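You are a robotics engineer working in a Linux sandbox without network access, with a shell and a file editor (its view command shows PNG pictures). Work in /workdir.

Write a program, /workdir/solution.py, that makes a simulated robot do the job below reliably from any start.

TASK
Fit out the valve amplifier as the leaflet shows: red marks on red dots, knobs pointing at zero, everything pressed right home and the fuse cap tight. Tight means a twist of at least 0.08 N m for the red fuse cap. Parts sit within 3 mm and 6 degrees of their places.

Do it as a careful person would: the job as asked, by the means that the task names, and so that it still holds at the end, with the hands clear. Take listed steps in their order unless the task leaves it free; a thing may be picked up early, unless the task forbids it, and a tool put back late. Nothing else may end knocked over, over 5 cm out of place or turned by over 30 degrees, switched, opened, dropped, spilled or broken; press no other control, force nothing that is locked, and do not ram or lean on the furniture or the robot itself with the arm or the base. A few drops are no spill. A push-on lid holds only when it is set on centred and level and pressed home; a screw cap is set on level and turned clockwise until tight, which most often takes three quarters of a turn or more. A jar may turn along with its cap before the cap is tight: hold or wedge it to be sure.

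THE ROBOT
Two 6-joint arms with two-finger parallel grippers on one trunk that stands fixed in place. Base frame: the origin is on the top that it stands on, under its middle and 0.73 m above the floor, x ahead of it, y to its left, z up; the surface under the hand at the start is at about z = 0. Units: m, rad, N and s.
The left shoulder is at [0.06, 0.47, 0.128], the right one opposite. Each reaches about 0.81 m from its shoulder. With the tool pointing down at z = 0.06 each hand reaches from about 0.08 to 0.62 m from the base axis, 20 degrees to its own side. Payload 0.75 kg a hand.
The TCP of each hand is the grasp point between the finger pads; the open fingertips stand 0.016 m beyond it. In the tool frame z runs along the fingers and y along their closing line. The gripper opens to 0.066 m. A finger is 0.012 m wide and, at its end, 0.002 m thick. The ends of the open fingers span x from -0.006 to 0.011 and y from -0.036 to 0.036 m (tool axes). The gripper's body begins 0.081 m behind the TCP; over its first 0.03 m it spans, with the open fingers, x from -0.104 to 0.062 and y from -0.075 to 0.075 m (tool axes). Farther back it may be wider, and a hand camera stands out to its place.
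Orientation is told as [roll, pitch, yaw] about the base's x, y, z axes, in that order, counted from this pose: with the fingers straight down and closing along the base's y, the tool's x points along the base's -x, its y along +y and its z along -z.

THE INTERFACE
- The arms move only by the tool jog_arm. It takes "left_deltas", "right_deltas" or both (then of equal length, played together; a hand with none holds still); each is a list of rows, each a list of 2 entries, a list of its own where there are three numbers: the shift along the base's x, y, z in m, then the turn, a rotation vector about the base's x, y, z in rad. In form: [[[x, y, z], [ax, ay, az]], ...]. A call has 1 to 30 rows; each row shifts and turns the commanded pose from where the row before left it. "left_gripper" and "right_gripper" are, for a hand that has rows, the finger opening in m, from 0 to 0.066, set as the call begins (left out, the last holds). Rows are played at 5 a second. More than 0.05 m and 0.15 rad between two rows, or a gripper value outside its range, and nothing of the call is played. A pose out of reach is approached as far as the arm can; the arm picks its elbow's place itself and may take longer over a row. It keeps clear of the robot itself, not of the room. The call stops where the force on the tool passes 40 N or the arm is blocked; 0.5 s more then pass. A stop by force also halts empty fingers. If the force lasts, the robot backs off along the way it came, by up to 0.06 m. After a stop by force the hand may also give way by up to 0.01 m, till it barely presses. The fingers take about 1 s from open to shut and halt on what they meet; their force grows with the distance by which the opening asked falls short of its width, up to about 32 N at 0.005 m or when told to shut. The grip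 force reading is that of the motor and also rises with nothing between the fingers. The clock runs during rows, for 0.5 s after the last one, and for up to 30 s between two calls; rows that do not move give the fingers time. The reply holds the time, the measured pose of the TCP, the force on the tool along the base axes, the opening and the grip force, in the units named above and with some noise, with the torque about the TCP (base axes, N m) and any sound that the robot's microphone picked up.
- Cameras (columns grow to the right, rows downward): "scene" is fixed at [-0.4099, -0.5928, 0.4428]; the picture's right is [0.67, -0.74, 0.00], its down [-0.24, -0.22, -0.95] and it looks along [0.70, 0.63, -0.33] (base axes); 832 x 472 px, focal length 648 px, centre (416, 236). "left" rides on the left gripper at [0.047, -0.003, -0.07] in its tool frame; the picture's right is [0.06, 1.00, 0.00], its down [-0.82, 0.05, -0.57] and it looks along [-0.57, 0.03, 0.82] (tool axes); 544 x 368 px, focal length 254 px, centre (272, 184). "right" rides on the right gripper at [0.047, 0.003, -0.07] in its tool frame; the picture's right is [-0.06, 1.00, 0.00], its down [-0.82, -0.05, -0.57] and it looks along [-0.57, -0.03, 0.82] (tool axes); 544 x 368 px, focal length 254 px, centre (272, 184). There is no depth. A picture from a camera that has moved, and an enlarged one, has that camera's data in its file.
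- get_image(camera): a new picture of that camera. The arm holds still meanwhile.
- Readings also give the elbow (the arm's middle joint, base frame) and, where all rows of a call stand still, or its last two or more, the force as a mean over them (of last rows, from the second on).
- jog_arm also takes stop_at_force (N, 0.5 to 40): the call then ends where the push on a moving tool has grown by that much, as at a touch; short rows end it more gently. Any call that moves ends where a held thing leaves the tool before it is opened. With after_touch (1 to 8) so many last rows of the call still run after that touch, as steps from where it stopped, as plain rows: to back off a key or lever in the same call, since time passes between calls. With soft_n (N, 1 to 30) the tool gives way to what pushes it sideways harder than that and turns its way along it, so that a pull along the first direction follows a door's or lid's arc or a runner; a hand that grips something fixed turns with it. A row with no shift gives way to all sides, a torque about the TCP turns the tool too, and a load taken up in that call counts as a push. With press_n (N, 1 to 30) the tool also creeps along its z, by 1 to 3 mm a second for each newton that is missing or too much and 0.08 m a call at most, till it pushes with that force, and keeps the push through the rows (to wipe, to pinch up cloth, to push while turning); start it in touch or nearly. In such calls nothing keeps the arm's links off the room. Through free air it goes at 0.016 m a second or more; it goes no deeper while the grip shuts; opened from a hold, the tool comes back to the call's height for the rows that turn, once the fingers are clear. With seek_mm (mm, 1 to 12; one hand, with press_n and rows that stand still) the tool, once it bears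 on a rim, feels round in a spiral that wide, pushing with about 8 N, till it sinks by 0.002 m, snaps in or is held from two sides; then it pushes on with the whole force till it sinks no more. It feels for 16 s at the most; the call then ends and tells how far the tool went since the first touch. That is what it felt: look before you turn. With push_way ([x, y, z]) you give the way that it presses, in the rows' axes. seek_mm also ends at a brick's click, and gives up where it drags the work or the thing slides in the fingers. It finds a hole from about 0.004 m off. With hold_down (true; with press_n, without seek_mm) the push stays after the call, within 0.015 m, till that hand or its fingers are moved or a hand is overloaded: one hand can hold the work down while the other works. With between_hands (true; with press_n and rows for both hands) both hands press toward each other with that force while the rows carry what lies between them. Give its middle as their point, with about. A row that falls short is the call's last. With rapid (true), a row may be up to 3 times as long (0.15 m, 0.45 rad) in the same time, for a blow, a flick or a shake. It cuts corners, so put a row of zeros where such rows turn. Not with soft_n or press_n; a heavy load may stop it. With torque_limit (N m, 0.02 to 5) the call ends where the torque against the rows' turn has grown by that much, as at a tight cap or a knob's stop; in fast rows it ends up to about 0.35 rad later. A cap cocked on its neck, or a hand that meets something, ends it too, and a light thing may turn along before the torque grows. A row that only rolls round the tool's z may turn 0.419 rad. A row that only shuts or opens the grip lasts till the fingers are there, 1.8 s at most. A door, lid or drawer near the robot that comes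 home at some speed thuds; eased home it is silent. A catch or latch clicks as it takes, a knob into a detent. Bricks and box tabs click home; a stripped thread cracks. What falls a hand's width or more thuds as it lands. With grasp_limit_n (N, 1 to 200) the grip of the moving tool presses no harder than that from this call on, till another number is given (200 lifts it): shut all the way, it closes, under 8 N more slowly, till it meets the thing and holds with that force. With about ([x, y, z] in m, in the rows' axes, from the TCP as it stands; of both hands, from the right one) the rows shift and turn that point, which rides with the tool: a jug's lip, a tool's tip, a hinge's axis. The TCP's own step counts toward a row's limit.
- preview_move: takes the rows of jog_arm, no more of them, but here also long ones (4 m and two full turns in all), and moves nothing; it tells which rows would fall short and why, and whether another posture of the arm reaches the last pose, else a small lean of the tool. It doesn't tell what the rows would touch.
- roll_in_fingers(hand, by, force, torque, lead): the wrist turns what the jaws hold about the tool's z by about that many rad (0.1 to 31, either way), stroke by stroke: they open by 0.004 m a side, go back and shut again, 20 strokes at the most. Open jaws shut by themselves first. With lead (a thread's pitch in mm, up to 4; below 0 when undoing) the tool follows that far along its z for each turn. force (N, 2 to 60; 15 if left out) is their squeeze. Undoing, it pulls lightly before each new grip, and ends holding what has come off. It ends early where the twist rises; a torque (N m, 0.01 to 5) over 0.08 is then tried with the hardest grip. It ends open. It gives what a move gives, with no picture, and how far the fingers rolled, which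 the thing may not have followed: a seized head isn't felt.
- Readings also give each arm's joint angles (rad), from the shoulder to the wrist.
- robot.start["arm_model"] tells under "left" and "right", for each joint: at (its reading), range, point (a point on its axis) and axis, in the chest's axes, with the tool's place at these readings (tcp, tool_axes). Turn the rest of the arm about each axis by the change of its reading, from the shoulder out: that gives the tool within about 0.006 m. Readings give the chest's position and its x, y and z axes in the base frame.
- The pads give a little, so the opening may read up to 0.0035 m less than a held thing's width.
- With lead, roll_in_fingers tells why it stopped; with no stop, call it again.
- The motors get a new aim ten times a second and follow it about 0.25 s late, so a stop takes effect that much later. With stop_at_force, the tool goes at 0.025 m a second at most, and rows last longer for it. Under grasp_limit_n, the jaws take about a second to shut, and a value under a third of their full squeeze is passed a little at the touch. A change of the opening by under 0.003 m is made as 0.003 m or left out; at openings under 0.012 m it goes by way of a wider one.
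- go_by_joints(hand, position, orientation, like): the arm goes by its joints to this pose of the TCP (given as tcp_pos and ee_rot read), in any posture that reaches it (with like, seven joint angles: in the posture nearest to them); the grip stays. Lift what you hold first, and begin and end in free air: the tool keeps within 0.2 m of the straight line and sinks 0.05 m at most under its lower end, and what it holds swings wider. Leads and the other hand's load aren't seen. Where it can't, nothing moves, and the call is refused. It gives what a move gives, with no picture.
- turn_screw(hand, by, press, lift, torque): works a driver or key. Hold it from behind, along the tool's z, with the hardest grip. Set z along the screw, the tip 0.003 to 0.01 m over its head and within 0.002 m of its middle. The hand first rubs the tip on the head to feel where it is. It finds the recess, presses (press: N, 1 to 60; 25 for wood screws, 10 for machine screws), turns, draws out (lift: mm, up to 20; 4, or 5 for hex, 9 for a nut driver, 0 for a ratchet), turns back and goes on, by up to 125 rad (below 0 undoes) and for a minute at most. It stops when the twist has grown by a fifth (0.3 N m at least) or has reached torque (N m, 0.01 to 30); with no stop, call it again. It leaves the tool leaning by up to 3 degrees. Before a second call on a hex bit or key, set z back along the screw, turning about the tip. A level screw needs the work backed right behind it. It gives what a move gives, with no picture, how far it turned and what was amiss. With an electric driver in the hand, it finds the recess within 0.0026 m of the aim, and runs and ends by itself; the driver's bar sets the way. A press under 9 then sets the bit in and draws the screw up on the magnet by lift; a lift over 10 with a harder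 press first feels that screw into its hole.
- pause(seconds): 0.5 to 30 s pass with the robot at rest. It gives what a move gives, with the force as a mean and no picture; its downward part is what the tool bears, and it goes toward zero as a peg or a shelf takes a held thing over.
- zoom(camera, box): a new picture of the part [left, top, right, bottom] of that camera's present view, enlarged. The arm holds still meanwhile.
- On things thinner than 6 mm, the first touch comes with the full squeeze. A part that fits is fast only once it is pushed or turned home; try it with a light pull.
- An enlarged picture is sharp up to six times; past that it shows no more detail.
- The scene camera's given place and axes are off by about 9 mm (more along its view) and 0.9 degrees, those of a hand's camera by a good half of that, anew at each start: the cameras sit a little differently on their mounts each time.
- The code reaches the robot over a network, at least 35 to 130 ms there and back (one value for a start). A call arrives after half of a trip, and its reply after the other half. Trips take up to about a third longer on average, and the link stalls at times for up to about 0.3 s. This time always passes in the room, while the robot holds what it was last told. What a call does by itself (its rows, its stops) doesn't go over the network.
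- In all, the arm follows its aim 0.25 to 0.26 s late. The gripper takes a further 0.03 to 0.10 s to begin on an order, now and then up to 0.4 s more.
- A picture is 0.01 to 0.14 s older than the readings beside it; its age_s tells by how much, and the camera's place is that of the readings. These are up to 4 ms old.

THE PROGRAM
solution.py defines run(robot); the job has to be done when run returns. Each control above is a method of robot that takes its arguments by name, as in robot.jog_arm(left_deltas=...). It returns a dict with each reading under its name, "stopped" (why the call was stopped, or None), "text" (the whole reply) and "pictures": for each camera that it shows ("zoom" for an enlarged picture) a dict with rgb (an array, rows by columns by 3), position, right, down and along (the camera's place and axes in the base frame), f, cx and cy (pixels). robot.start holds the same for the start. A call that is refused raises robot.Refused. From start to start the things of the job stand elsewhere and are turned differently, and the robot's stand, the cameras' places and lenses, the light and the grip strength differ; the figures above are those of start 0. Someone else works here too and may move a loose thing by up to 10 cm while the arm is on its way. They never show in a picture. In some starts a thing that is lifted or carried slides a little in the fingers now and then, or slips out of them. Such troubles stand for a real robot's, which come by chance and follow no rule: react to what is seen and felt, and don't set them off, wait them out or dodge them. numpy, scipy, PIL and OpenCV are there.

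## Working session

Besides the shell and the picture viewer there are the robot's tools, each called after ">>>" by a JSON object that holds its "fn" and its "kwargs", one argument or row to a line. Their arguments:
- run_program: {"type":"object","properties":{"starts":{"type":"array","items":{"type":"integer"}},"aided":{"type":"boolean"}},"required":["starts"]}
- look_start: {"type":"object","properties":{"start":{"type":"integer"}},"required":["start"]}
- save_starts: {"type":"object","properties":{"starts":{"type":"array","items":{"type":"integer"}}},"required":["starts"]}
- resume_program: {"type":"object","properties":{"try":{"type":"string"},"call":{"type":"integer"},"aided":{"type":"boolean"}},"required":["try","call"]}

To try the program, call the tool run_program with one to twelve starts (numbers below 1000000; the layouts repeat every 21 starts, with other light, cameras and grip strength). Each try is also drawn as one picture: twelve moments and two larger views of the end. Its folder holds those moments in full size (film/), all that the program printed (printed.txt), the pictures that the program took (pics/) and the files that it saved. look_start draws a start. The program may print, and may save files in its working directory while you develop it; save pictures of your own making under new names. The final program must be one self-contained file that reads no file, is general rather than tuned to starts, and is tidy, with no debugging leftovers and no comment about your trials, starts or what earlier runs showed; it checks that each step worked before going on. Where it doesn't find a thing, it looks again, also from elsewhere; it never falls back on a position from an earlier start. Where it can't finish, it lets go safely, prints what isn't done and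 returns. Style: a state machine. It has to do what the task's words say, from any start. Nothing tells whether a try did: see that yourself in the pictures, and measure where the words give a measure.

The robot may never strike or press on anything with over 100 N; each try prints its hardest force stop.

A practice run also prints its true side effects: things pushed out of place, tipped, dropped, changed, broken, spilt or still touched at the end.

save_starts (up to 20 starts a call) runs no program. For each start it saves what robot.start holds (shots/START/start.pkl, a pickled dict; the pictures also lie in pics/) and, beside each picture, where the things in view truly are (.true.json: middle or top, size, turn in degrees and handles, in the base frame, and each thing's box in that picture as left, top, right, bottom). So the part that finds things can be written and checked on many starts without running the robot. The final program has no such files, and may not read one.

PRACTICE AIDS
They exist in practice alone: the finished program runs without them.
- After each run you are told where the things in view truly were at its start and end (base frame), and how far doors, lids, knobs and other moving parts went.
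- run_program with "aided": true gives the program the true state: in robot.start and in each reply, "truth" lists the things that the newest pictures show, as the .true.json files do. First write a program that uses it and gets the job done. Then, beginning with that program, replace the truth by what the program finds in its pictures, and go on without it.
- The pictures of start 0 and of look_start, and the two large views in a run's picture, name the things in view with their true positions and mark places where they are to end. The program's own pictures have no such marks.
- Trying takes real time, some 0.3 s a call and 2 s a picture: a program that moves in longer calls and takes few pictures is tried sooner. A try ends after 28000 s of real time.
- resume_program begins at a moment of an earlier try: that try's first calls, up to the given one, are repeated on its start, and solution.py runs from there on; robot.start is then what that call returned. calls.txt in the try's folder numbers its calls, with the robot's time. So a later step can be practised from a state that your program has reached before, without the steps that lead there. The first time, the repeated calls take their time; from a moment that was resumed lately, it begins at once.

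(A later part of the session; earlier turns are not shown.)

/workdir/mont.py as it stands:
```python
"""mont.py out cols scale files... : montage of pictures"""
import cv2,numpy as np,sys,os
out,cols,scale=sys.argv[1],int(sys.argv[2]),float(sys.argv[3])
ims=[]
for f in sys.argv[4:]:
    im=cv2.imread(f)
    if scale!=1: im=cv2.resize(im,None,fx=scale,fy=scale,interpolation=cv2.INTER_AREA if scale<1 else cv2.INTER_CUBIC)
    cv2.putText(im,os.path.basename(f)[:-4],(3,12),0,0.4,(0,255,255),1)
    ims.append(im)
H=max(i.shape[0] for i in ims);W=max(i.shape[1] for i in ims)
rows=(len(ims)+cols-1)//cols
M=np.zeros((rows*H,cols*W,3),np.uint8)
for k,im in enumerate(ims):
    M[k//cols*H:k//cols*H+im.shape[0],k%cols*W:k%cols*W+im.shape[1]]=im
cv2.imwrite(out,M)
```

```bash
cd /workdir && cat src/64_finding.py src/52_chassis.py; cat exp/h2.py
```

```text
# ------------------------------------------------------------------------------------------------
# Finding things anywhere on the table: spots of the right colour and size, then fits of the shape
# ------------------------------------------------------------------------------------------------

MAP_CELL = 4 * MM
MAP_XS, MAP_YS = np.arange(-0.04, 0.66, MAP_CELL), np.arange(-0.54, 0.54, MAP_CELL)
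# What there is to find, look-alikes together. The leaflet leans on a board at the table's far side.
INVENTORY = [(LEAFLET,), (GUARD,), (VALVE_BLOCK,), (FUSE_BLOCK,), (CAPACITOR,), (CAP,),
             (LARGE_KNOB, SMALL_KNOB), (SMALL_VALVE, SMALL_VALVE, LARGE_VALVE), (FUSE,)]
FAR_SIDE = np.array([[0.6, y, 0] for y in (0.05, -0.15, 0.25)])


def seen_from_above(view, height):
    """The view's log colours on a level map, less the table's, and where the map is seen."""
    pixels = view.project(plane(MAP_XS, MAP_YS, height))
    logs, shown = sample(view.logs(1.2), pixels), view.shows_well(pixels)
    table = np.median(logs[shown], axis=0) if shown.any() else 0
    return (logs - table) * shown[..., None], np.float32(shown)


def likely_spots(views, look, radius, height, count):
    """The points at that height round which a patch of that radius has the look most."""
    total, weight = 0.0, 0.5
    for view in views:
        logs, shown = seen_from_above(view, height)
        channel = logs @ np.float32(LOOKS[look])
        (inner, cover), (outer, wide_cover) = ([cv2.GaussianBlur(image, (0, 0), share * radius / MAP_CELL)
                                                for image in (channel, shown)] for share in (0.6, 1.6))
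        total = total + inner - cover * outer / (wide_cover + 1e-6)
        weight = weight + cover
    response = total / weight
    peaks = (response == cv2.dilate(response, np.ones((int(radius / MAP_CELL) * 2 + 3,) * 2))) & (response > 0.05)
    return plane(MAP_XS, MAP_YS, height)[peaks][np.argsort(-response[peaks])[:count]]


def shares_shown(views, thing):
    points = moved(thing.pose, thing.kind.balls[:, :3])
    return np.array([view.shows_well(view.project(points)).mean() for view in views])


def best_views(views, thing):
    """The views that show most of a thing."""
    shares = shares_shown(views, thing)
    ranks = shares - 0.3 * np.array([length(place(view.pose) - thing.middle) for view in views])
    count, least = (len(views), 0.02) if thing.kind is LEAFLET else (3, max(0.6 * shares.max(), 0.1))
    return [views[index] for index in np.argsort(-ranks)[:count] if shares[index] > least]


def rescored(views, kind, fit, odds=1.0):
    """The fit, scored in each view by itself, since the views do not quite agree. It counts less if half hidden."""
    thing = Thing(kind, fit.pose)
    if fit.score <= FAINT_FIT or kind is LEAFLET:
        return fit
    fits = [fit_resting([view], thing, (2.5 * MM, 1.5 * MM), 2 * MM) for view in views]
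    score = np.average([each.score for each in fits], weights=[each.amount.sum() + 1e-9 for each in fits])
    return Fit(fit.pose, score * odds * min(0.4 + shares_shown(views, thing).max(), 1))


def candidates(views, bare_views, kind, things, earlier):
    """Yields fits of a kind of thing wherever there may be one: where one was, in a block, or at a likely spot."""
    for thing in earlier:
        if thing.kind is kind:
            near = best_views(views if floor_under(thing) > 0 else bare_views, thing)
            yield rescored(near, kind, fit_resting(near, thing, WIDE_REACHES[:3])) if near else Fit(thing.pose, FAIR_FIT)
    guesses = []
    for rest in kind.stances:
        if rest.floor > 0:
            guesses += [(0, hole, rest, 4 * MM, views) for hole in holes_for(kind, things)]
        else:
            height, count = place(rest.pose, kind.shape.middle)[2], int(np.clip(1.2 / kind.size, 4, 26))
            spots = FAR_SIDE if kind is LEAFLET else likely_spots(bare_views, *kind.spot, height, count)
            guesses += [(rank, spot, rest, 0.008 + kind.size / 4, bare_views) for rank, spot in enumerate(spots)]
    for _, point, rest, radius, usable in sorted(guesses, key=lambda guess: guess[0]):
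        near = best_views(usable, Thing(kind, on_table(*point[:2], 0) @ rest.pose))
        if near:
            yield rescored(near, kind, find_near(near, kind, point, radius, [rest], max(2.5 * MM, radius / 12)), rest.odds)


def identify(kinds, finder, refuted):
    """Finds one thing, with its score, for each of some kinds that may look alike, each at a place of its own.

    finder(kind) yields fits. A fit counts less where a close look has refuted such a thing.
    """
    places, options = [], {}
    for kind in dict.fromkeys(kinds):
        for fit in finder(kind):
            middle = Thing(kind, fit.pose).middle
            fit.score *= 0.6 ** sum(wrong.kind is kind and length(wrong.middle - middle) < kind.size / 3 for wrong in refuted)
            index = next((i for i, other in enumerate(places) if length(other - middle) < kind.size / 3), len(places))
            places += [middle] * (index == len(places))
            options[kind, index] = max(options.get((kind, index), fit), fit, key=lambda option: option.score)
            if len(kinds) == 1 and kind is not LEAFLET and fit.score > PLAIN_FIT:
                break
    fits = [[options.get((kind, index), Fit(None)) for index in range(len(places))] for kind in kinds]
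    scores = np.reshape([[fit.score for fit in row] for row in fits], (len(kinds), len(places)))
    trace("identify", kinds=kinds, scores=scores, places=places)
    return [(Thing(kinds[row], fits[row][column].pose), scores[row, column])
            for row, column in zip(*linear_sum_assignment(scores, True))]


def find_clutter(views):
    """Boxes round what stands out from the table in all views; what is broad is taken to be tall."""
    maps = [seen_from_above(view, 0.008) for view in views]
    strange = np.min([np.where(shown > 0, np.abs(logs).max(-1), np.inf) for logs, shown in maps], 0)
    occupied, solids = np.uint8(np.isfinite(strange) & (strange > 0.5)), []
    for breadth, height in ((0.012, 0.035), (0.06, 0.15)):
        disc = cv2.getStructuringElement(cv2.MORPH_ELLIPSE, (round(breadth / MAP_CELL),) * 2)
        patches = cv2.morphologyEx(occupied, cv2.MORPH_OPEN, disc, borderValue=0)
        for contour in cv2.findContours(patches, cv2.RETR_EXTERNAL, cv2.CHAIN_APPROX_SIMPLE)[0]:
            middle, sides, angle = cv2.minAreaRect(contour)
            x, y = np.array([MAP_XS[0], MAP_YS[0]]) + MAP_CELL * np.array(middle)
            solids.append(Solid(on_table(x, y, angle * DEG), (*(MAP_CELL * (np.array(sides) + 1) / 2), height)))
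    return solids


def take_stock(views, known, earlier, refuted):
    """The things that the views show beside the known ones, and boxes round whatever else is there.

    A part that shows but faintly is listed too, since it gets a close look before it is taken.
    """
    things, bare_views = list(known), views
    for group in INVENTORY:
        kinds = list(group)
        for thing in known:
            if thing.kind in kinds:
                kinds.remove(thing.kind)
        finder = partial(candidates, views, bare_views, things=things, earlier=earlier)
        found = identify(kinds, finder, refuted) if kinds else []
        plain = [solid.corners for thing, score in found if score >= FAIR_FIT for solid in thing.solids]
        bare_views = [view.without(plain) for view in bare_views]
        things += [thing for thing, score in found if score >= (FAINT_FIT if thing.kind.holds else FAIR_FIT)]
    return things, find_clutter(bare_views)
# ------------------------------------------------------------------------------------------------
# The chassis. Its frame lies on the table under its middle, x along it and y toward its back.
# ------------------------------------------------------------------------------------------------

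PLATE = 0.048
SOCKET_TOP = PLATE + 3 * MM
VALVE_SOCKETS = MM * np.array([[-104, 26], [-56, 26], [-4, 26]])
CAPACITOR_SOCKET = MM * np.array([56, 38])
VALVE_PINS = MM * np.array([[0, 9.75], [-8, 0], [8, 0], [0, -6.5]])
CAPACITOR_PINS = MM * np.array([[-7, 4], [7, 4], [0, -8.5]])
PINS_MIDDLE = MM * np.array([0, 1, 0])
JACKS = MM * np.array([[-130, 54], [-130, -2], [24, 54], [24, -2]])
SHAFTS = MM * np.array([[-80, -46], [-10, -46]])
FUSE_HOLDER = MM * np.array([112, -42])
CHASSIS_SOLIDS = [box([-0.152, -0.077, 0], [0.152, 0.077, PLATE + MM]), box([0.08, 0.0, 0], [0.14, 0.07, 0.096])]
# How far the chassis may seem off the table, and tilted, before and after the arms are calibrated.
UNCALIBRATED, CALIBRATED = (0.03, 0.08), (1.5 * MM, 0.005)

# Round marks on the plate: radius, half width of the patch in quarter radii, weights of R, G and B.
SPOT_KINDS = {"hole": (1.9 * MM, 7, (-1, 0, 0)), "red": (2.6 * MM, 6, (1, -1, 0)),
              "jack": (2.2 * MM, 5, (-1, 0, 0)), "dot": (0.9 * MM, 8, (1, 0, 0)),
              "socket": (17 * MM, 6, (1, 0, 0))}
SPOTS = ([("hole", (*(socket + pin), SOCKET_TOP)) for socket in VALVE_SOCKETS for pin in VALVE_PINS]
         + [("hole", (*(CAPACITOR_SOCKET + pin), SOCKET_TOP)) for pin in CAPACITOR_PINS]
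         + [("red", (x, y - 20 * MM, PLATE)) for x, y in (*VALVE_SOCKETS, CAPACITOR_SOCKET)]
         + [("jack", (x, y, PLATE + MM)) for x, y in JACKS]
         + [("dot", (x + 21 * MM * np.cos(angle), y + 21 * MM * np.sin(angle), PLATE))
            for x, y in SHAFTS for angle in DEG * (240 - 30 * np.arange(10))])
SPOT_PLACES = np.array([point for _, point in SPOTS])


def find_spot(view, channel, camera, kind, point, reach):
    """The pixel of a round mark within reach of the point, or None."""
    radius, half, _ = SPOT_KINDS[kind]
    step = radius / 4
    count = int(reach / step) + half + 1
    steps = np.arange(-count, count + 1) * step
    pixels = view.project(plane(steps, steps, 0.0) + point, camera)
    if not view.shows(pixels[count, count]):
        return None
    patch = sample(channel, pixels)
    rows, columns = np.mgrid[-half:half + 1, -half:half + 1]
    disc = cv2.GaussianBlur(np.clip(4.5 - np.hypot(rows, columns), 0, 1).astype(np.float32), (0, 0), 1.0)
    likeness = cv2.matchTemplate(patch, disc, cv2.TM_CCOEFF_NORMED)
    contrast = cv2.matchTemplate(patch, disc, cv2.TM_CCOEFF) / (disc.var() * disc.size)
    inner = np.where(contrast > 12, likeness, 0)[1:-1, 1:-1]
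    row, column = np.add(np.unravel_index(inner.argmax(), inner.shape), 1)
    if inner.max() < 0.72:
        return None
    offset = np.array([column + peak_offset(*likeness[row, column - 1:column + 2]),
                       row + peak_offset(*likeness[row - 1:row + 2, column])]) + half - count
    return view.project(point + np.append(offset * step, 0), camera)


def fit_chassis(view, chassis, points, pixels, noise, doubt):
    """Fits the chassis to the pixels; doubt is how far it may seem off the table or tilted."""
    seen_from = inverse(chassis) @ view.pose
    centre = shift(points.mean(0))

    def correction(x):
        return centre @ motion(x) @ inverse(centre)

    def misses(x):
        errors = (view.project(moved(correction(x), points), seen_from) - pixels) / noise
        errors /= (1 + (errors ** 2).sum(1, keepdims=True) / 4) ** 0.35
        pose = chassis @ correction(x)
        return np.concatenate([errors.ravel(), [place(pose, place(centre))[2] - centre[2, 3]] / doubt[:1],
                               pose[:2, 2] / doubt[1]])

    chassis = chassis @ correction(least_squares(misses, np.zeros(6), x_scale=0.01, method="lm").x)
    return chassis, length(view.project(moved(chassis, points)) - pixels)


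def track_chassis(view, chassis, doubt, reaches=(4 * MM, 2 * MM, 1 * MM)):
    """The chassis pose near the given one that the marks show, and which marks were seen."""
    channels = {kind: view.rgb @ np.float32(weights) for kind, (_, _, weights) in SPOT_KINDS.items()}
    pixel_size = length(place(view.pose) - place(chassis, UP * PLATE)) / view.focal
    noise = max(0.3, 0.15 * MM / pixel_size)
    for reach in reaches:
        camera = inverse(chassis) @ view.pose
        found = [(index, find_spot(view, channels[kind], camera, kind, SPOT_PLACES[index], reach))
                 for index, (kind, _) in enumerate(SPOTS)]
        found = [(index, pixel) for index, pixel in found if pixel is not None]
        if len(found) < 4:
            return chassis, np.array([], int)
        indices, pixels = map(np.array, zip(*found))
        chassis, errors = fit_chassis(view, chassis, SPOT_PLACES[indices], pixels,
                                      max(noise, reach / pixel_size / 5), np.array(doubt))
    return chassis, indices[errors < 3 * noise]


def chassis_pattern(cell):
    """How green, and how white, the chassis looks from above."""
    points = plane(np.arange(-0.165, 0.165, cell), np.arange(-0.09, 0.09, cell), 0.0)[..., :2]

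    def patch(middle, half):
        return (np.abs(points - middle) < half).all(-1)

    white = np.any([patch(socket, 17 * MM) for socket in (*VALVE_SOCKETS, CAPACITOR_SOCKET)], 0)
    green = patch([0, 0], [0.14, 0.075]) & ~white & ~patch([0.11, 0.035], [0.028, 0.035])
    return np.float32(np.stack([green, white], -1)), points[0, 0]


def guess_chassis(view, scales):
    """Rough chassis poses, the likeliest first."""
    cell = 4 * MM
    pattern, corner = chassis_pattern(cell)
    smooth = cv2.GaussianBlur(view.rgb, (0, 0), max(0.5, view.focal * cell / view.pose[2, 3] / 2))
    red, green, blue = np.moveaxis(smooth + 8, -1, 0)
    greenness = np.clip((np.minimum(green, blue) / red - 1.1) / 0.25, 0, 1)
    whiteness = np.clip(smooth.min(-1) / np.median(smooth[view.free > 0]) - 1.2, 0, 0.8)
    looks = np.float32(np.stack([greenness, whiteness], -1) * view.free[..., None])
    cells = np.arange(-100, 100)
    guesses = []
    for yaw, scale in itertools.product(circle(90), scales):
        frame = on_table(0.36, 0, yaw, PLATE)
        points = moved(frame, plane(cells * cell * scale, cells * cell * scale, 0.0))
        _, score, _, at = cv2.minMaxLoc(cv2.matchTemplate(sample(looks, view.project(points)), pattern,
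                                                          cv2.TM_CCOEFF_NORMED))
        guesses.append((score, yaw, scale, place(frame, [*(((cells[0] + np.array(at)) * cell - corner) * scale), 0])))
    chosen = []
    for score, yaw, scale, middle in sorted(guesses, key=lambda guess: -guess[0])[:40]:
        if all(abs(wrapped(yaw - heading(other))) > 7 * DEG for other in chosen):
            middle = place(view.pose) + (middle - place(view.pose)) / scale
            chosen.append(shift(middle - UP * PLATE) @ turn("z", yaw))
    return chosen[:3] + [chosen[0] @ turn("z", np.pi)]


def onto_sockets(view, chassis, doubt):
    """Draws a rough pose onto the white sockets, as far as they are still bare."""
    red = cv2.GaussianBlur(view.rgb[..., 0], (0, 0), 3 * MM * view.focal / length(place(view.pose) - place(chassis)))
    points = np.array([[x, y, SOCKET_TOP] for x, y in (*VALVE_SOCKETS, CAPACITOR_SOCKET)])
    found = [(point, find_spot(view, red, inverse(chassis) @ view.pose, "socket", point, 14 * MM)) for point in points]
    found = [(point, pixel) for point, pixel in found if pixel is not None]
    if len(found) < 3:
        return chassis
    return fit_chassis(view, chassis, *map(np.array, zip(*found)), 1.5, np.array(doubt))[0]


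def search_chassis(view, doubt, expected=None):
    """The chassis where it is expected or anywhere in the picture: its pose and the marks that were seen."""
    reaches = 5 * MM, 5 * MM, 3 * MM, 2 * MM, MM
    best = (None, []) if expected is None else track_chassis(view, expected, doubt, reaches)
    if len(best[1]) < 24:
        for guess in guess_chassis(view, (1.0,) if doubt is CALIBRATED else (0.92, 1.0, 1.08)):
            found = track_chassis(view, onto_sockets(view, guess, doubt), doubt, reaches)
            best = max(best, found, key=lambda entry: len(entry[1]))
            if len(best[1]) >= 24:
                break
    return best
import sys,os; sys.path[:0]=['/workdir','/workdir/exp']
os.environ.setdefault('OMP_NUM_THREADS','1'); os.environ.setdefault('OPENBLAS_NUM_THREADS','1')
import core
from core import *
from dev import *
import copyreg, traceback, resource, builtins
cv2.setNumThreads(1)
NAMES={'small valve':SMALL_VALVE,'large valve':LARGE_VALVE,'blue can capacitor':CAPACITOR,'red fuse cap':CAP,'large cream knob':LARGE_KNOB,'small cream knob':SMALL_KNOB,'valve guard':GUARD,'beech valve block':VALVE_BLOCK,'beech fuse block':FUSE_BLOCK,'ceramic fuse':FUSE,'leaflet':LEAFLET}
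TRUE={k.name:n for n,k in NAMES.items()}
COL={'dark':(0,255,0),'bright':(0,200,255),'red':(255,255,0),'blue':(255,255,0),'wood':(0,80,255),'cream':(255,0,255),'any':(255,0,255)}
class T: n=0; robot=None; f=None; base=0; job=None; seen={}; marks=[]; handled=None
KINDS={k.name:k for k in NAMES.values()}
def kind_named(n): return KINDS[n]
copyreg.pickle(Kind,lambda k:(kind_named,(k.name,)))
def link_from(r,snaps): l=Link.__new__(Link); l.snaps=snaps; l.readings=r; return l
copyreg.pickle(Link,lambda l:(link_from,(slim(l.readings),l.snaps)))
def ncall(): return len(T.robot.calls)+T.base
def now(): return '[%d|%.0f]'%(ncall(),T.robot.t)
def n6(pose): x=numbers(pose); return np.r_[x[:3]*1000,np.degrees(x[3:])].round(1)
def shot(v,tag,things=(),label='',chassis=None,floor=-1):
    im=np.ascontiguousarray((255*(v.rgb/255)**0.75*(0.75+0.25*v.free[...,None])).astype(np.uint8))
    def dot(p,c,r=0.7): cv2.circle(im,(int(p[0]*16),int(p[1]*16)),int(r*16),c,-1,cv2.LINE_AA,4)
    for pieces,pose in things:
        L=outline(v,pieces,pose,2*MM if len(things)==1 else 5*MM,floor=floor)
        for p,o in zip(L.pixels,L.owners): dot(p,COL[pieces[o].look])
    if chassis is not None:
        for p in v.project(moved(chassis,SPOT_PLACES)):
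            if abs(p).max()<2000: dot(p,(255,128,0))
    T.n+=1; cv2.putText(im,'%d %s %s'%(T.n,tag,label),(3,14),0,0.5,(255,255,0),1,cv2.LINE_AA)
    os.makedirs('t',exist_ok=True); cv2.imwrite('t/%03d.jpg'%T.n,im[...,::-1],[1,88]); return T.n
def keep(**k):
    if T.f is None: T.f=open('records.pkl','wb')
    pickle.dump(dict(k,call=ncall(),truth=dict(T.robot.truth)),T.f); T.f.flush()
def true_rel(kind,home):
    """true pose of the part against its home: mm x y z, yaw, tilt"""
    tr=T.robot.truth
    if TRUE[kind.name] not in tr or 'amplifier chassis' not in tr: return ''
    c=tr['amplifier chassis'][0]; C=on_table(*c['centre'][:2],np.radians(c['yaw'])); want=place(home,kind.shape.middle)
    t=min(tr[TRUE[kind.name]],key=lambda t:length(place(inverse(C),t['centre'])-want))
    return 'TRUE %s yaw %.0f tilt %.0f'%(((place(inverse(C),t['centre'])-want)*1000).round(0),np.degrees(wrapped(np.radians(t['yaw']-c['yaw']))),t['tilt'])
def hook(name,k,r):
    if name in('jog_arm',) and (r.get('stopped') or r.get('heard')): P(now(),'!!',r.get('stopped') or '',r.get('heard') or '')
    j=T.job; busy=TRUE[j.thing.kind.name] if j and j.thing else None
    if j and j.cell.holder: T.handled=busy
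    if name not in('start','get_image','zoom'): return
    for n,ts in T.robot.fresh.items():
        if 'key' in n: continue
        old=T.seen.setdefault(n,[]); used=set()
        dist=lambda t,o: length(np.subtract(t['centre'],o['centre']))+0.0008*abs(np.degrees(wrapped(np.radians(t['yaw']-o['yaw']))))
        for t in sorted(ts,key=lambda t:min([dist(t,o) for o in old]+[9])):
            d=[dist(t,o)+9*(i in used) for i,o in enumerate(old)]
            if len(old)<(2 if n=='small valve' else 1) and (not d or min(d)>0.02): used.add(len(old)); old.append(t); continue
            i=int(np.argmin(d)); used.add(i); mine=n==T.handled
            if d[i]>0.0035 and not mine: P(now(),'MOVED',n,old[i]['centre'],old[i]['yaw'],old[i]['tilt'],'->',t['centre'],t['yaw'],t['tilt'])
            if d[i]>0.0035 or mine: old[i]=t
        if n==T.handled and not j.cell.holder and not j.insertion and j.state is State.LOCATE: T.handled=None
def trace(tag,**k):
    if 'fit' in k:
        f,th=k['fit'],k['thing']; views=k.get('views') or [k['view']]
        pieces=th.kind.shape.pieces if len(f.support)==len(th.kind.shape.pieces) else th.kind.shape.body
        ns=[shot(v,tag,[(pieces,f.pose)],'%s %.2f'%(th.kind.name,f.score),chassis=k.get('chassis')) for v in views]
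        arm=k.get('arm')
        keep(tag=tag,n=ns,views=[pack(v) for v in views],kind=th.kind.name,prior=th.pose,pose=f.pose,score=f.score,grip=arm and arm.grip and vars(arm.grip).copy(),chassis=k.get('chassis'))
        extra=''
        if 'error' in k:
            extra=' marks %s ERR %s %s'%(T.marks[-2:],n6(k['error']@shift(UP*th.kind.shape.corners[:,2].min()*(tag=='measure'))),true_rel(th.kind,T.job.insertion.home))
        if tag=='mark': i=len(th.kind.shape.body); extra=' mark %.2f %.0f'%(f.support[i],f.amount[i]*1000)
        if tag=='swung': extra=' (stayed %.2f)'%k['stayed']
        if tag=='held': extra=' (slid %.2f kept %.2f)'%T.slid
        P(now(),tag,ns,th.kind.name,'%.2f'%f.score,'d',n6(inverse(th.pose)@f.pose),extra)
    elif tag=='seek':
        a=k['arm']
        if k['before']: T.tool=a.tool
        else: P(now(),'SEEK moved',((place(a.tool)-place(T.tool))*1000).round(1),np.degrees(rotation_vector(a.tool@inverse(T.tool))).round(1))
    elif tag=='slid': T.slid=(k['score'],k['kept'])
    elif tag=='marks': T.marks=T.marks[-1:]+[k['count']]
    elif tag=='push':
        a=k['arm']; P('   push F%.0f left %.1f'%(k['force'],k['left']*1000),(k['miss']*1000).round(1),a.reading('wrist_force'),k['reply']['stopped'] or '',k['reply'].get('heard') or '')
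    elif tag=='grip':
        g=k['grip']; z=g.pose[:3,2]; P(now(),'grip',k['arm'].name,'cost %.2f h%.0f w%.0f tilt %.0f eye'%(k['cost'],place(g.pose,UP*g.back)[2]*1000,g.width*1000,np.degrees(np.arccos(-z[2]))),(place(g.pose@k['arm'].mount)*1000).round())
    elif tag=='closed':
        a=k['arm']; P(now(),'closed %.1f gap %.0f F %.1f miss'%(a.opening*1000,k['gap']*1000,a.reading('finger_force')),n6(inverse(k['target'])@a.tool))
    elif tag=='above rest':
        a=k['arm']; P(now(),tag,n6(inverse(k['rest'])@a.carried().pose))
    elif tag=='state':
        j=k['job']; os.makedirs('cp',exist_ok=True); pickle.dump(j,open('cp/%d.pkl'%ncall(),'wb')); P(now(),'==',j.state.name,j.steps[0].kind.name if j.steps else '','cpu %.0f'%time.process_time())
    elif tag=='setback':
        e=k['setback']; tb=traceback.extract_tb(e.__traceback__)
        P(now(),'SETBACK',k['job'].state.name,type(e).__name__,e,'|',' '.join('%s:%d'%(f.name,f.lineno) for f in tb[1:]))
    elif tag=='done':
        j=k['job']; P(now(),'DONE',j.thing.kind.name,'legs',j.set_downs+1,'snapped',j.insertion.snapped,'presses',j.insertion.presses,'tries',j.insertion.tries,true_rel(j.thing.kind,j.thing.home))
    elif tag=='chassis':
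        c=T.robot.truth.get('amplifier chassis'); P(now(),tag,k['arm'].name,k['count'],None if k['chassis'] is None else n6(k['chassis']),c and (c[0]['centre'],c[0]['yaw']))
    elif tag=='identify': P('   identify',[q.name for q in k['kinds']],np.sort(k['scores'],1)[:,::-1][:,:4].round(2).tolist())
    elif tag=='survey':
        c=k['cell']; ns=[shot(v,tag,[(t.kind.shape.body,t.pose) for t in c.things]) for v in k['views']]
        keep(tag=tag,n=ns,views=[pack(v) for v in k['views']],chassis=c.chassis,things=[(t.kind.name,t.pose,t.home) for t in c.things]); o=[]
        for th in c.things:
            tr=[np.array(t['centre']) for t in T.seen.get(TRUE[th.kind.name],[])]
            if th.home is None: o.append('%s %s'%(th.kind.name,'%.0f'%(min(length(th.middle-x) for x in tr)*1000) if tr else (th.middle*1000).round()))
        P(now(),tag,ns[0],ns[-1],'; '.join(o),'clutter',len(c.clutter))
    else: P(now(),tag,' '.join('%s=%s'%(a,round(float(b),3) if isinstance(b,(float,np.floating)) else b) for a,b in k.items()))
core.trace=trace
core.print=lambda *a: P(now(),'PRINT',*a) if a[0].startswith(('Not','All')) else None
def finish(robot):
    robot.get_image(camera='scene')
    a=T.job.cell.arms
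    for arm in a: arm.look()
    P(now(),'END cpu %.0f rss %.0f'%(time.process_time(),resource.getrusage(0).ru_maxrss/1024))
    for s in STEPS: P('   FINAL',s.kind.name,true_rel(s.kind,s.home))
@guarded
def full(robot):
    T.robot=robot; robot.hook=hook; hook('start',{},robot.start); T.job=Job(robot); T.job.run(); finish(robot)
def resumed(run,call,prepare=None):
    @guarded
    def go(robot):
        T.robot=robot; T.base=call; robot.hook=hook
        T.job=j=pickle.load(open('/workdir/runs/%s/cp/%d.pkl'%(run,call),'rb')); j.cell.link.robot=robot
        if prepare: prepare(j)
        j.run(); finish(robot)
    return go
def custom(run,call,f):
    @guarded
    def go(robot):
        T.robot=robot; T.base=call; robot.hook=hook
        T.job=j=pickle.load(open('/workdir/runs/%s/cp/%d.pkl'%(run,call),'rb')); j.cell.link.robot=robot
        f(j)
    return go
def start_number(): return int(os.getcwd().split('start')[-1].split('_')[0])
def part(steps_for):
    @guarded
    def go(robot):
        T.robot=robot; robot.hook=hook; hook('start',{},robot.start); T.job=Job(robot); T.job.steps=steps_for(start_number()); T.job.run(); finish(robot)
    return go
```

```bash
cd /workdir && python3 st.py 029 2>&1 | cut -c1-190 | grep -A32 -E "start49|start53" | head -110
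```

```text
# 029_start49
   [285|438] !! stopped in row 8 (left hand): the held thing left the tool; the commanded pose is now the measured one 
   [285|438] SETBACK TAKE Setback the left arm was held up: stopped in row 8 (left hand): the held thing left the tool; the commanded pose is now the mea
   [339|505] SETBACK TAKE Setback no hand can take the large valve from where it is | take:2734 choose_grip:2038
   [600|895] SETBACK CARRY Setback the left arm cannot reach that far | carry:2744 arrive:2434 line:425 reach:420
   [638|958] !! stopped in row 3 (left hand): it sank and bears again, or is held from two sides; the commanded pose is now the measured one 
   [991|1412] MOVED valve guard [0.368, -0.276, 0.032] -92.0 90 -> [0.29, -0.285, 0.032] -89.0 90
   [991|1412] SETBACK TAKE Setback the guard does not show before the fingers | take:2735 take:2167 last_look:2157
   [1002|1433] SETBACK LOCATE Missing the guard has to be looked for | locate:2723 locate:2117
   [1062|1533] !! stopped in row 1 (right hand): the held thing left the tool; the commanded pose is now the measured one thud
   [1062|1533] SETBACK SET_DOWN Setback the right arm was held up: stopped in row 1 (right hand): the held thing left the tool; the commanded pose is now
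   [1163|1677] MOVED leaflet [0.575, 0.02, 0.133] -90.0 0 -> [0.584, -0.72, 0.133] -90.0 0
   [1213|1732] SETBACK CHOOSE Missing the guard has to be looked for | choose:2715
   [1647|2384] END cpu 338 rss 359
   done: svalv svalv/L2 lvalv/L2 capac/L3 fuse cap lknob sknob
# 029_start50
   [504|766] !! stopped in row 3 (left hand): it sank and bears again, or is held from two sides; the commanded pose is now the measured one 
   [939|1357] SETBACK ALIGN Setback the chassis is not where it was | align:2761 align:2444 measure:2396 look:2366
   [992|1437] SETBACK ALIGN Setback the guard does not come to rest over its place | align:2761 align:2448
   [1058|1532] SETBACK CHECK Setback the chassis is not where it was | check:2790 inspect:2410 look:2366
   [1075|1573] PRINT All parts are fitted.
   [1078|1573] END cpu 128 rss 342
   done: svalv/L2 svalv/L2 lvalv/L2 capac/L2 fuse cap lknob sknob guard/L2
# 029_start51
   [150|256] !! stopped in row 3 (left hand): it sank and bears again, or is held from two sides; the commanded pose is now the measured one 
   [299|459] SETBACK TAKE Setback the fingers did not close on the capacitor | take:2735 take:2181
   [304|470] MOVED blue can capacitor [0.426, 0.285, 0.017] 170.0 90 -> [0.453, 0.358, 0.017] 151.0 90
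   [311|475] SETBACK LOCATE Missing the capacitor has to be looked for | locate:2723 locate:2117
   [953|1362] PRINT All parts are fitted.
   [956|1362] END cpu 97 rss 291
   done: svalv svalv lvalv capac/L2 fuse cap/P2 lknob sknob guard/L2
# 029_start52
   [333|510] MOVED blue can capacitor [0.256, 0.269, 0.017] 179.0 90 -> [0.292, 0.317, 0.017] -8.0 90
--
# 029_start53
   [550|828] MOVED beech valve block [0.29, 0.229, 0.011] -92.0 0 -> [0.29, 0.232, 0.011] -91.0 0
   [696|1055] SETBACK ALIGN Setback the fuse does not come to rest over its place | align:2761 align:2448
   [708|1072] SETBACK SET_DOWN Setback there is no place for the fuse as it is held | set_down:2751
   [783|1153] PRINT Not done: fuse, fuse cap, large knob, small knob, guard
   [786|1153] END cpu 156 rss 409
   done: svalv svalv/L2 lvalv/L3 capac/L5
# 029_start54
   [407|612] SETBACK ALIGN Setback the chassis is not where it was | align:2761 align:2444 measure:2396 look:2366
   [577|836] SETBACK LOCATE Missing the fuse has to be looked for | locate:2723 locate:2117
   [1040|1460] PRINT All parts are fitted.
   [1043|1460] END cpu 129 rss 320
   done: svalv svalv lvalv/L2 capac/L5 fuse cap lknob sknob guard/L2
```

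```bash
cd /workdir && cat lg.py st.py sh.sh | head -60; cat src/40_space.py | head -175
```

```text
import sys,re
L=open('/workdir/runs/%s/log.txt'%sys.argv[1]).read().splitlines(); a=int(sys.argv[2]) if len(sys.argv)>2 else 0; b=int(sys.argv[3]) if len(sys.argv)>3 else 10**9
o=[];cur=0;push=[]
for l in L:
    m=re.match(r'\[(\d+)\|',l)
    if m: cur=int(m[1])
    if not a<=cur<=b: continue
    m=re.match(r'\s+push F(\d+) left (\S+) \[(.*?)\] \[(.*?)\](.*)',l)
    if m: push.append('%s:%.0f%s'%(m[2],float(m[4].split()[2]),'!'+m[5].strip()[:20] if m[5].strip() else '')); continue
    if push: o.append('   push '+' '.join(push)); push=[]
    if l.startswith(('  ','plan cpu','mark found','Traceback')) and 'File' not in l: continue
    o.append(re.sub(r'\s+',' ',l).replace('[ ','[').replace(' ]',']').replace(". "," ").replace(".]","]")[:170])
if push: o.append('   push '+' '.join(push))
print('\n'.join(o))
"""short summary of runs: st.py prefix"""
import sys,glob,re
for d in sorted(sum([glob.glob('/workdir/runs/%s*'%p) for p in sys.argv[1:]],[])):
    try: L=open(d+'/log.txt').read().splitlines()
    except OSError: print(d,'no log'); continue
    print('#',d.split('/')[-1]); done=[]; seen={}; n=0
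    for l in L:
        l=re.sub(r'\s+',' ',l).replace('[ ','[').replace(' ]',']').replace('. ',' ').replace('.]',']')
        m=re.search(r'DONE (.*) legs (\d+) snapped (\w+) presses (\d+) tries (\d+)',l)
        if m: done.append(m[1].replace('small ','s').replace('large ','l').replace('fuse cap','cap')[:5]+('/L'+m[2] if m[2]!='1' else '')+('/nosnap' if m[3]=='False' and 'fuse' not in m[1] else '')+('/P'+m[4] if int(m[4])>('cap' in m[1].split()) else '')+('/T'+m[5] if m[5]!='0' else ''))
        elif re.search('SETBACK|MOVED|PRINT|END|Error|stopped|thud|crack|pop',l) and 'push F' not in l: 
            key=re.sub(r'[-\d.]+','',l); seen[key]=seen.get(key,0)+1; n+=seen[key]<=1
            if seen[key]<=1 and (n<=12 or 'END' in l): print('  ',l[:150])
        elif 'FINAL' in l and len(done)==9:
            m=re.search(r'FINAL (.*) TRUE \[(.*)\] yaw (\S+) tilt (\S+)',l)
            if m:
                v=[abs(float(x)) for x in m[2].split()]; y=abs(float(m[3])); y=0 if 'fuse' in m[1] else min(y,abs(180-y)) if 'guard' in m[1] else y
                if max(v)>1.5 or y>3 or float(m[4])>2: print('  ',l)
    print('   done:',' '.join(done))
#!/bin/bash
# sh.sh run cols scale n1 n2 ... -> v/a.png
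r=$1; c=$2; s=$3; shift 3; f=""; for n in "$@"; do f="$f $(printf 'runs/%s/t/%03d.jpg' $r $n)"; done; python3 mont.py v/a.png $c $s $f
# ------------------------------------------------------------------------------------------------
# Free space. The robot is a set of balls, everything else a set of boxes and cylinders.
# ------------------------------------------------------------------------------------------------

# Balls as x, y, z and radius in the tool's frame; a finger's y counts from its pad.
FINGER_BALLS = MM * np.array([
    [-1.5, 1, 14, 2.5], [6.5, 1, 14, 2.5], [-2, 2.5, 6, 4], [7, 2.5, 6, 4], [-5, 5.5, -5, 6], [9, 5.5, -5, 6],
    [-9, 9.5, -18, 9], [12, 9.5, -18, 9], [-13, 13, -33, 12], [15, 13, -33, 12],
    [-16, 17, -50, 14], [18, 17, -50, 14], [0, 20, -64, 16]])
HAND_BALLS = MM * np.array(
    [[x, y, -99, 22] for x in (-7, 9) for y in (-58, -30, 0, 30, 58)]
    + [[-93, y, -98, 15] for y in (-14, 14)]
    + [[51, 0, -73, 12], [35, 0, -80, 12], [-45, 0, -115, 24], [-82, -14, -123, 30], [-82, 14, -123, 30],
       [0, 0, -135, 36], [0, 0, -170, 42], [0, 0, -205, 50]])
FOREARM_BALLS = MM * np.array([[0, 0, z, 38] for z in (0, 50, 100, 150, 200, 250)])


@dataclass
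class Solid:
    """A box about the middle of its pose or, if round, a cylinder along its z."""
    pose: np.ndarray
    half: tuple
    round: bool = False

    def distance(self, points):
        local = np.abs((points - place(self.pose)) @ self.pose[:3, :3])
        if self.round:
            excess = np.stack([np.hypot(local[..., 0], local[..., 1]) - self.half[0],
                               local[..., 2] - self.half[2]], -1)
        else:
            excess = local - self.half
        return length(np.maximum(excess, 0)) + np.minimum(excess.max(-1), 0)

    def at(self, pose):
        return Solid(pose @ self.pose, self.half, self.round)

    @property
    def corners(self):
        x, y, z = self.half
        return moved(self.pose, lathe([(-z, x), (z, x)], sides=12) if self.round else brick((-x, x), (-y, y), (-z, z)))

    def balls(self):
        """Small balls that stand for the solid when it is carried."""
        points = np.stack(grid(*(np.linspace(-half, half, int(half / 0.02) + 2) for half in self.half)), -1)
        if self.round:
            points[:, :2] *= self.half[0] / np.maximum(length(points[:, :2]), self.half[0])[:, None]
        return np.column_stack([moved(self.pose, points), np.full(len(points), 3 * MM)])


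def box(low, high):
    low, high = np.array(low, float), np.array(high, float)
    return Solid(shift((low + high) / 2), tuple((high - low) / 2))


def cylinder(radius, bottom, top, x=0.0, y=0.0):
    return Solid(shift([x, y, (bottom + top) / 2]), (radius, radius, (top - bottom) / 2), True)


def rod(start, end, radius):
    way = np.subtract(end, start)
    pose = shift(start) @ turn("z", np.arctan2(way[1], way[0])) @ turn("y", np.arctan2(length(way[:2]), way[2]))
    return cylinder(radius, 0, length(way)).at(pose)


TABLE = box([-2, -2, -1], [2, 2, 0])
ROBOT_BODY = [cylinder(0.055, 0, 0.09), rod([0, 0, 0.05], [-0.22, 0, 0.75], 0.035),
              *(cylinder(radius, 0, top, *shoulder_of(side)[:2]) for side in SIDES.values()
                for radius, top in ((0.113, 0.095), (0.06, 0.2)))]
WORK_LIMITS = [box([0.70, -2, 0], [2, 2, 2]), box([-2, 0.62, 0], [2, 2, 2])]


def gripper_balls(gap):
    finger = FINGER_BALLS + [0, gap / 2, 0, 0]
    return np.vstack([finger, finger * [1, -1, 1, 1], HAND_BALLS])


def placed_balls(poses, balls):
    return moved(poses, balls[:, :3]), balls[:, 3]


def clearance(centres, radii, solids):
    """The least distance between balls (... x n x 3) and solids."""
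    least = np.full(centres.shape[:-2], np.inf)
    flat = centres.reshape(-1, *centres.shape[-2:])
    if not len(flat):
        return least
    low, high = flat.min(0), flat.max(0)
    middles, reach = (low + high) / 2, length(high - low) / 2 + radii + 0.05
    for solid in solids:
        near = solid.distance(middles) < reach
        if near.any():
            least = np.minimum(least, (solid.distance(centres[..., near, :]) - radii[near]).min(-1))
    return np.minimum(least, 0.05)


def arm_clearance(arm, joints, solids, gap, load=None):
    """The least distance of an arm, and of the balls of its load, from the solids."""
    frames = link_poses(arm.side, joints)
    balls = gripper_balls(gap) if load is None else np.vstack([gripper_balls(gap), load])
    groups = [placed_balls(frames[6], balls), placed_balls(frames[2], FOREARM_BALLS)]
    centres, radii = zip(*groups)
    return clearance(np.concatenate(centres, -2), np.concatenate(radii), solids)


def arm_solids(arm, joints):
    """An arm as an obstacle for the other one."""
    frames = link_poses(arm.side, joints)
    hand = [box([-0.03, -0.08, -0.125], [0.035, 0.08, -0.07]), box([-0.11, -0.04, -0.155], [0, 0.04, -0.095]),
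            box([0.02, -0.015, -0.09], [0.065, 0.015, -0.06]), cylinder(0.05, -0.24, -0.11),
            box([-0.025, -arm.gap / 2 - 0.032, -0.07], [0.027, arm.gap / 2 + 0.032, -0.02]),
            box([-0.014, -arm.gap / 2 - 0.016, -0.02], [0.017, arm.gap / 2 + 0.016, 0.016])]
    return ([solid.at(frames[6]) for solid in hand]
            + [rod(place(frames[1]), place(frames[2]), 0.07), rod(place(frames[2]), place(frames[3]), 0.045)])


def sampled(path, step=0.03):
    legs = [np.linspace(a, b, int(np.abs(b - a).max() / step) + 2) for a, b in zip(path, path[1:])]
    return np.vstack(legs)


def travel(first, last):
    """A measure of the time between two postures."""
    return length((last - first) * [1.5, 1.5, 1.2, 0.7, 0.8, 0.6])


def drawn_in(joints, share):
    """The posture with the wrist drawn up and toward the shoulder, the hand leaning as before."""
    change = share * (np.array([-0.45, 1.5]) - joints[1:3])
    return joints + [0, change[0], change[1], 0, -change.sum() * np.cos(joints[3]), 0]


def explore(arm, start, goal, free, random):
    """A free joint path found by growing a tree from each end, or None."""
    trees = [[start]], [[goal]]
    for attempt in range(400):
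        own, other = trees[attempt % 2], trees[1 - attempt % 2]
        scatter = random.normal(size=6) * [0.3, 0.2, 0.25, 0.6, 0.4, 0.8] * random.uniform(0.1, 1.2) ** 2
        aim = arm.within_range(drawn_in(own[random.integers(len(own))][-1], random.uniform(0, 0.8) ** 2) + scatter)
        branch, meeting = (min(tree, key=lambda twig: travel(twig[-1], aim)) for tree in (own, other))
        if free([branch[-1], aim]):
            own.append([*branch, aim])
            if free([aim, meeting[-1]]):
                path = (own[-1] + meeting[::-1])[::-1 if attempt % 2 else 1]
                for index in range(len(path) - 2, 0, -1):
                    if free([path[index - 1], path[index + 1]]):
                        del path[index]
    return None


def routes(arm, goal, solids, gap, load, random):
    """Yields free joint paths from where the arm is to the goal, each with the pace that suits it."""
    start = arm.joints
    ends = arm_clearance(arm, np.array([start, goal]), solids, gap, load) - 1.5 * MM

    def free(path):
        joints = sampled(path)
        needed = np.minimum(ends[0] + 2 * margin * travel(start, joints), ends[1] + 2 * margin * travel(goal, joints))
        return all(np.all(arm_clearance(arm, joints[::step], solids, gap, load) >= np.minimum(needed[::step], margin))
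                   for step in (6, 1))

    options = [[]] + [[drawn_in((start + goal) / 2, share)] for share in (0.3, 0.6, 1.0)]
    options += [[drawn_in(start, a), drawn_in(goal, b)] for a in (0.2, 0.5, 1.0) for b in (0.2, 0.5, 1.0)]
    paths = sorted((np.array([start, *arm.within_range(np.reshape(option, (-1, 6))), goal]) for option in options),
                   key=lambda path: travel(path[:-1], path[1:]).sum())
    for margin, pace in ((0.02, 1.0), (0.009, 0.4)):
        yield from ((path[1:], pace) for path in itertools.islice(filter(free, paths), 2))
        path = explore(arm, start, goal, free, random)
        if path is not None:
            yield path[1:], 0.6 * pace
```

```bash
cd /workdir && python3 lg.py 029_start49 1025 1260 | grep -v "^ *identify" | head -60; echo ------; python3 lg.py 029_start53 640 790 | head -70
```

```text
[1046|1489] survey 205 216 leaflet 7; guard 5; valve block 4; fuse block 3 clutter 8
[1046|1489] == CHOOSE guard cpu 149
[1046|1489] == LOCATE guard cpu 149
[1049|1502] locate [217] guard 0.68 d [0.1 -0 0.8 -0.6 -0 0.2] 
[1049|1502] == TAKE guard cpu 152
[1049|1502] grip right cost 6.77 h125 w48 tilt 75 eye [5 75 98]
[1053|1516] last look [218] guard 0.42 d [0.3 0.3 -0.4 0.1 0.1 0.2] 
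[1057|1523] closed 47.5 gap 66 F 32.4 miss [-0.2 0.4 0.5 0.3 -0 0.6]
[1059|1525] held [219] guard 0.50 d [0.4 0.7 -0.2 0.3 0 0.1] (slid 0.51 kept 0.50)
[1059|1525] == CARRY guard cpu 156
[1059|1525] place cost=inf index=4.301
[1059|1525] == SET_DOWN guard cpu 156
[1062|1533] !! stopped in row 1 (right hand): the held thing left the tool; the commanded pose is now the measured one thud
[1062|1533] SETBACK SET_DOWN Setback the right arm was held up: stopped in row 1 (right hand): the held thing left the tool; the commanded pose is now the measured one | 
[1062|1533] == RECOVER guard cpu 156
[1062|1533] == FIND_CHASSIS guard cpu 156
[1068|1542] chassis left 26 [329.4 0.9 0 -0.1 0.1 -88.5] ([0.327, -0.001, 0.048], -89.0)
[1068|1542] == CHOOSE guard cpu 156
[1068|1542] == SURVEY guard cpu 156
[1112|1582] survey 220 233 leaflet 7; guard 77; valve block 4; fuse block 3 clutter 6
[1112|1582] == CHOOSE guard cpu 171
[1112|1582] == LOCATE guard cpu 171
[1115|1600] locate [234] guard 0.19 d [-6.8 -1.1 -1.3 -0.9 0.1 1.2] 
[1115|1600] SETBACK LOCATE Missing the guard has to be looked for | locate:2723 locate:2117
[1115|1600] == RECOVER guard cpu 174
[1115|1600] == FIND_CHASSIS guard cpu 174
[1121|1612] chassis left 26 [330.1 1.4 -0 -0 0.1 -88.4] ([0.327, -0.001, 0.048], -89.0)
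[1121|1612] == CHOOSE guard cpu 175
[1121|1612] == SURVEY guard cpu 175
[1160|1664] survey 235 246 leaflet 5; guard 110; valve block 2; fuse block 3 clutter 13
[1160|1664] == CHOOSE guard cpu 186
[1160|1664] == LOCATE guard cpu 186
[1163|1677] MOVED leaflet [0.575, 0.02, 0.133] -90.0 0 -> [0.584, -0.72, 0.133] -90.0 0
[1163|1677] locate [247] guard 0.11 d [82.2 0.8 47 -0.3 -65.8 -0.4] 
[1163|1677] SETBACK LOCATE Missing the guard has to be looked for | locate:2723 locate:2117
[1163|1677] == RECOVER guard cpu 188
[1163|1677] == FIND_CHASSIS guard cpu 188
[1169|1687] chassis left 26 [330.4 1.2 -0.2 0 0.1 -88.6] ([0.327, -0.001, 0.048], -89.0)
[1169|1687] == CHOOSE guard cpu 189
[1169|1687] == SURVEY guard cpu 189
[1184|1703] MOVED leaflet [0.584, -0.72, 0.133] -90.0 0 -> [0.575, 0.02, 0.133] -90.0 0
[1213|1732] survey 248 261 leaflet 7; valve block 2; fuse block 3 clutter 7
[1213|1732] == CHOOSE guard cpu 206
[1213|1732] SETBACK CHOOSE Missing the guard has to be looked for | choose:2715
[1213|1732] == RECOVER guard cpu 206
[1213|1732] == FIND_CHASSIS guard cpu 206
[1219|1758] chassis left 26 [329.5 1.2 -0.1 -0.1 0.1 -88.5] ([0.327, -0.001, 0.048], -89.0)
[1219|1758] == CHOOSE guard cpu 206
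[1219|1758] == SURVEY guard cpu 206
[1258|1804] survey 262 273 leaflet 4; valve block 4; fuse block 3 clutter 14
[1258|1804] == CHOOSE guard cpu 220
[1258|1804] SETBACK CHOOSE Missing the guard has to be looked for | choose:2715
[1258|1804] == RECOVER guard cpu 220
[1258|1804] == FIND_CHASSIS guard cpu 220
------
[642|985] !! snap
   push -2.8:20!snap
[643|986] == RELEASE capacitor cpu 144
[645|990] == CHECK capacitor cpu 144
[647|990] inspect [123] capacitor 0.62 d [1.5 -0.8 0.5 -0.4 2.2 1.6] marks [0, 15] ERR [0.1 -0.5 0.1 -0.7 0.6 1.5] TRUE [-0 0 -0] yaw 0 tilt 0
[647|990] DONE capacitor legs 5 snapped True presses 0 tries 0 TRUE [-0 0 -0] yaw 0 tilt 0
[647|990] == CHOOSE fuse cpu 144
[647|990] == LOCATE fuse cpu 144
[652|996] locate [124] fuse 0.45 d [6.7 -0.3 1 -0.2 0 0] 
[652|996] == TAKE fuse cpu 145
[652|996] grip right cost 2.04 h27 w6 tilt 30 eye [71 -20 74]
[655|1002] last look [125] fuse 0.39 d [-2.6 -1.3 -0.5 0 -0 -0] 
[660|1011] closed 4.7 gap 30 F 32.0 miss [-0.9 -0.9 0.5 0.1 0 -0]
[662|1013] held [126] fuse 0.67 d [-5.4 2.3 0.8 1 3 -0] (slid 0.67 kept 0.40)
[662|1013] == CARRY fuse cpu 145
[662|1013] place cost=1.122 index=inf
[665|1016] held [127] fuse 0.76 d [0.1 0 -0 -0 -0.1 -0] (slid 0.73 kept 0.76)
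[668|1019] holder [128] holder 0.61 d [6.6 2.1 0 -0 0 0] 
[669|1019] holder [129] holder 0.71 d [7.9 -0.1 -0.3 -0 -0 -0] 
[671|1022] holder [130] holder 0.81 d [0.6 -0.2 -0.7 0 0 -0] 
[672|1022] holder [131] holder 0.72 d [0.2 -1.3 -0.8 -0 0 -0] 
[672|1022] measure [132, 133] fuse 0.65 d [-0.4 0.2 -0.7 -0.9 -3.8 0] marks [0, 0] ERR [1.1 -3 50.8 -1.2 -3.4 0.1] TRUE [-1 2 50] yaw 138 tilt 3
[673|1023] == ALIGN fuse cpu 145
[679|1034] holder [134] holder 0.82 d [0.9 -0.1 -0.4 -0 0 -0] 
[680|1034] holder [135] holder 0.74 d [-0.3 -0.2 -0.7 -0 0 -0] 
[680|1034] measure [136, 137] fuse 0.56 d [0 -0 -0.5 -0.7 -3.1 0] marks [0, 0] ERR [0.2 -0.5 24.8 -0.6 -3.1 0.2] TRUE [-0 0 24] yaw 137 tilt 0
[685|1042] holder [138] holder 0.84 d [-0.1 0.1 -0.2 0 -0 0] 
[686|1042] holder [139] holder 0.74 d [-1.2 0.5 -0.5 -0 0 0] 
[686|1042] measure [140, 141] fuse 0.54 d [0.2 -0.1 -0 -0.9 -3.6 0] marks [0, 0] ERR [0.4 0.6 27 -0.8 -3.6 0.1] TRUE [-0 -1 27] yaw 137 tilt 4
[688|1044] holder [142] holder 0.85 d [0.1 0.1 -0.2 -0 -0 0] 
[689|1044] holder [143] holder 0.76 d [-1.3 0.5 -0.5 -0 -0 -0] 
[689|1044] measure [144, 145] fuse 0.51 d [-0.4 -0.2 -0.2 -0.3 -2.3 0.1] marks [0, 0] ERR [-0.6 -0.2 26.5 -0.5 -2.2 0.6] TRUE [-1 -1 26] yaw 137 tilt 7
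[695|1055] holder [146] holder 0.87 d [0.3 0.1 0.1 -0 -0 -0] 
[696|1055] holder [147] holder 0.76 d [-1.3 0.4 -0.5 -0 -0 -0] 
[696|1055] measure [148, 149] fuse 0.41 d [0.5 0.1 -0.3 -1.1 -4.4 0.1] marks [0, 0] ERR [0.8 0.9 25.4 -1.2 -4.3 0.1] TRUE [-2 -2 25] yaw 136 tilt 10
[696|1055] SETBACK ALIGN Setback the fuse does not come to rest over its place | align:2761 align:2448
[696|1055] == RECOVER fuse cpu 146
   push 3.4:-2 -1.2:-2
[701|1062] == FIND_CHASSIS fuse cpu 146
[708|1072] chassis left 27 [286.3 -50.5 0 0.2 0.2 179.3] ([0.287, -0.048, 0.048], 180.0)
[708|1072] == CHOOSE fuse cpu 146
[708|1072] == CARRY fuse cpu 147
[708|1072] place cost=inf index=inf
[708|1072] == SET_DOWN fuse cpu 147
[708|1072] SETBACK SET_DOWN Setback there is no place for the fuse as it is held | set_down:2751
[708|1072] == RECOVER fuse cpu 147
[708|1072] == FIND_CHASSIS fuse cpu 147
[712|1074] chassis left 27 [287.7 -50.3 0.4 0 0.1 179.4] ([0.287, -0.048, 0.048], 180.0)
[712|1074] == CHOOSE fuse cpu 147
[712|1074] == CARRY fuse cpu 147
[712|1074] place cost=inf index=inf
[712|1074] == SET_DOWN fuse cpu 147
[712|1074] SETBACK SET_DOWN Setback there is no place for the fuse as it is held | set_down:2751
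[712|1074] == RECOVER fuse cpu 147
[712|1074] == FIND_CHASSIS fuse cpu 147
[716|1076] chassis left 27 [285.9 -50.5 -0.3 0.2 0.3 179.3] ([0.287, -0.048, 0.048], 180.0)
[716|1076] == CHOOSE fuse cpu 147
[716|1076] == CARRY fuse cpu 147
[716|1076] place cost=inf index=inf
[716|1076] == SET_DOWN fuse cpu 147
[716|1076] SETBACK SET_DOWN Setback there is no place for the fuse as it is held | set_down:2751
[716|1076] == RECOVER fuse cpu 147
[716|1076] == FIND_CHASSIS fuse cpu 147
[720|1078] chassis left 27 [289.1 -48.8 -1 -0.1 -0.1 179.6] ([0.287, -0.048, 0.048], 180.0)
[720|1078] == CHOOSE fuse cpu 148
[720|1078] == CARRY fuse cpu 148
[720|1078] place cost=inf index=inf
[720|1078] == SET_DOWN fuse cpu 148
[720|1078] SETBACK SET_DOWN Setback there is no place for the fuse as it is held | set_down:2751
[720|1078] == RECOVER fuse cpu 148
```

```bash
cd /workdir && ./sh.sh 029_start53 4 0.75 125 126 127 132 133 136 137 140 141 144 148 149
```

```text
(no output)
```

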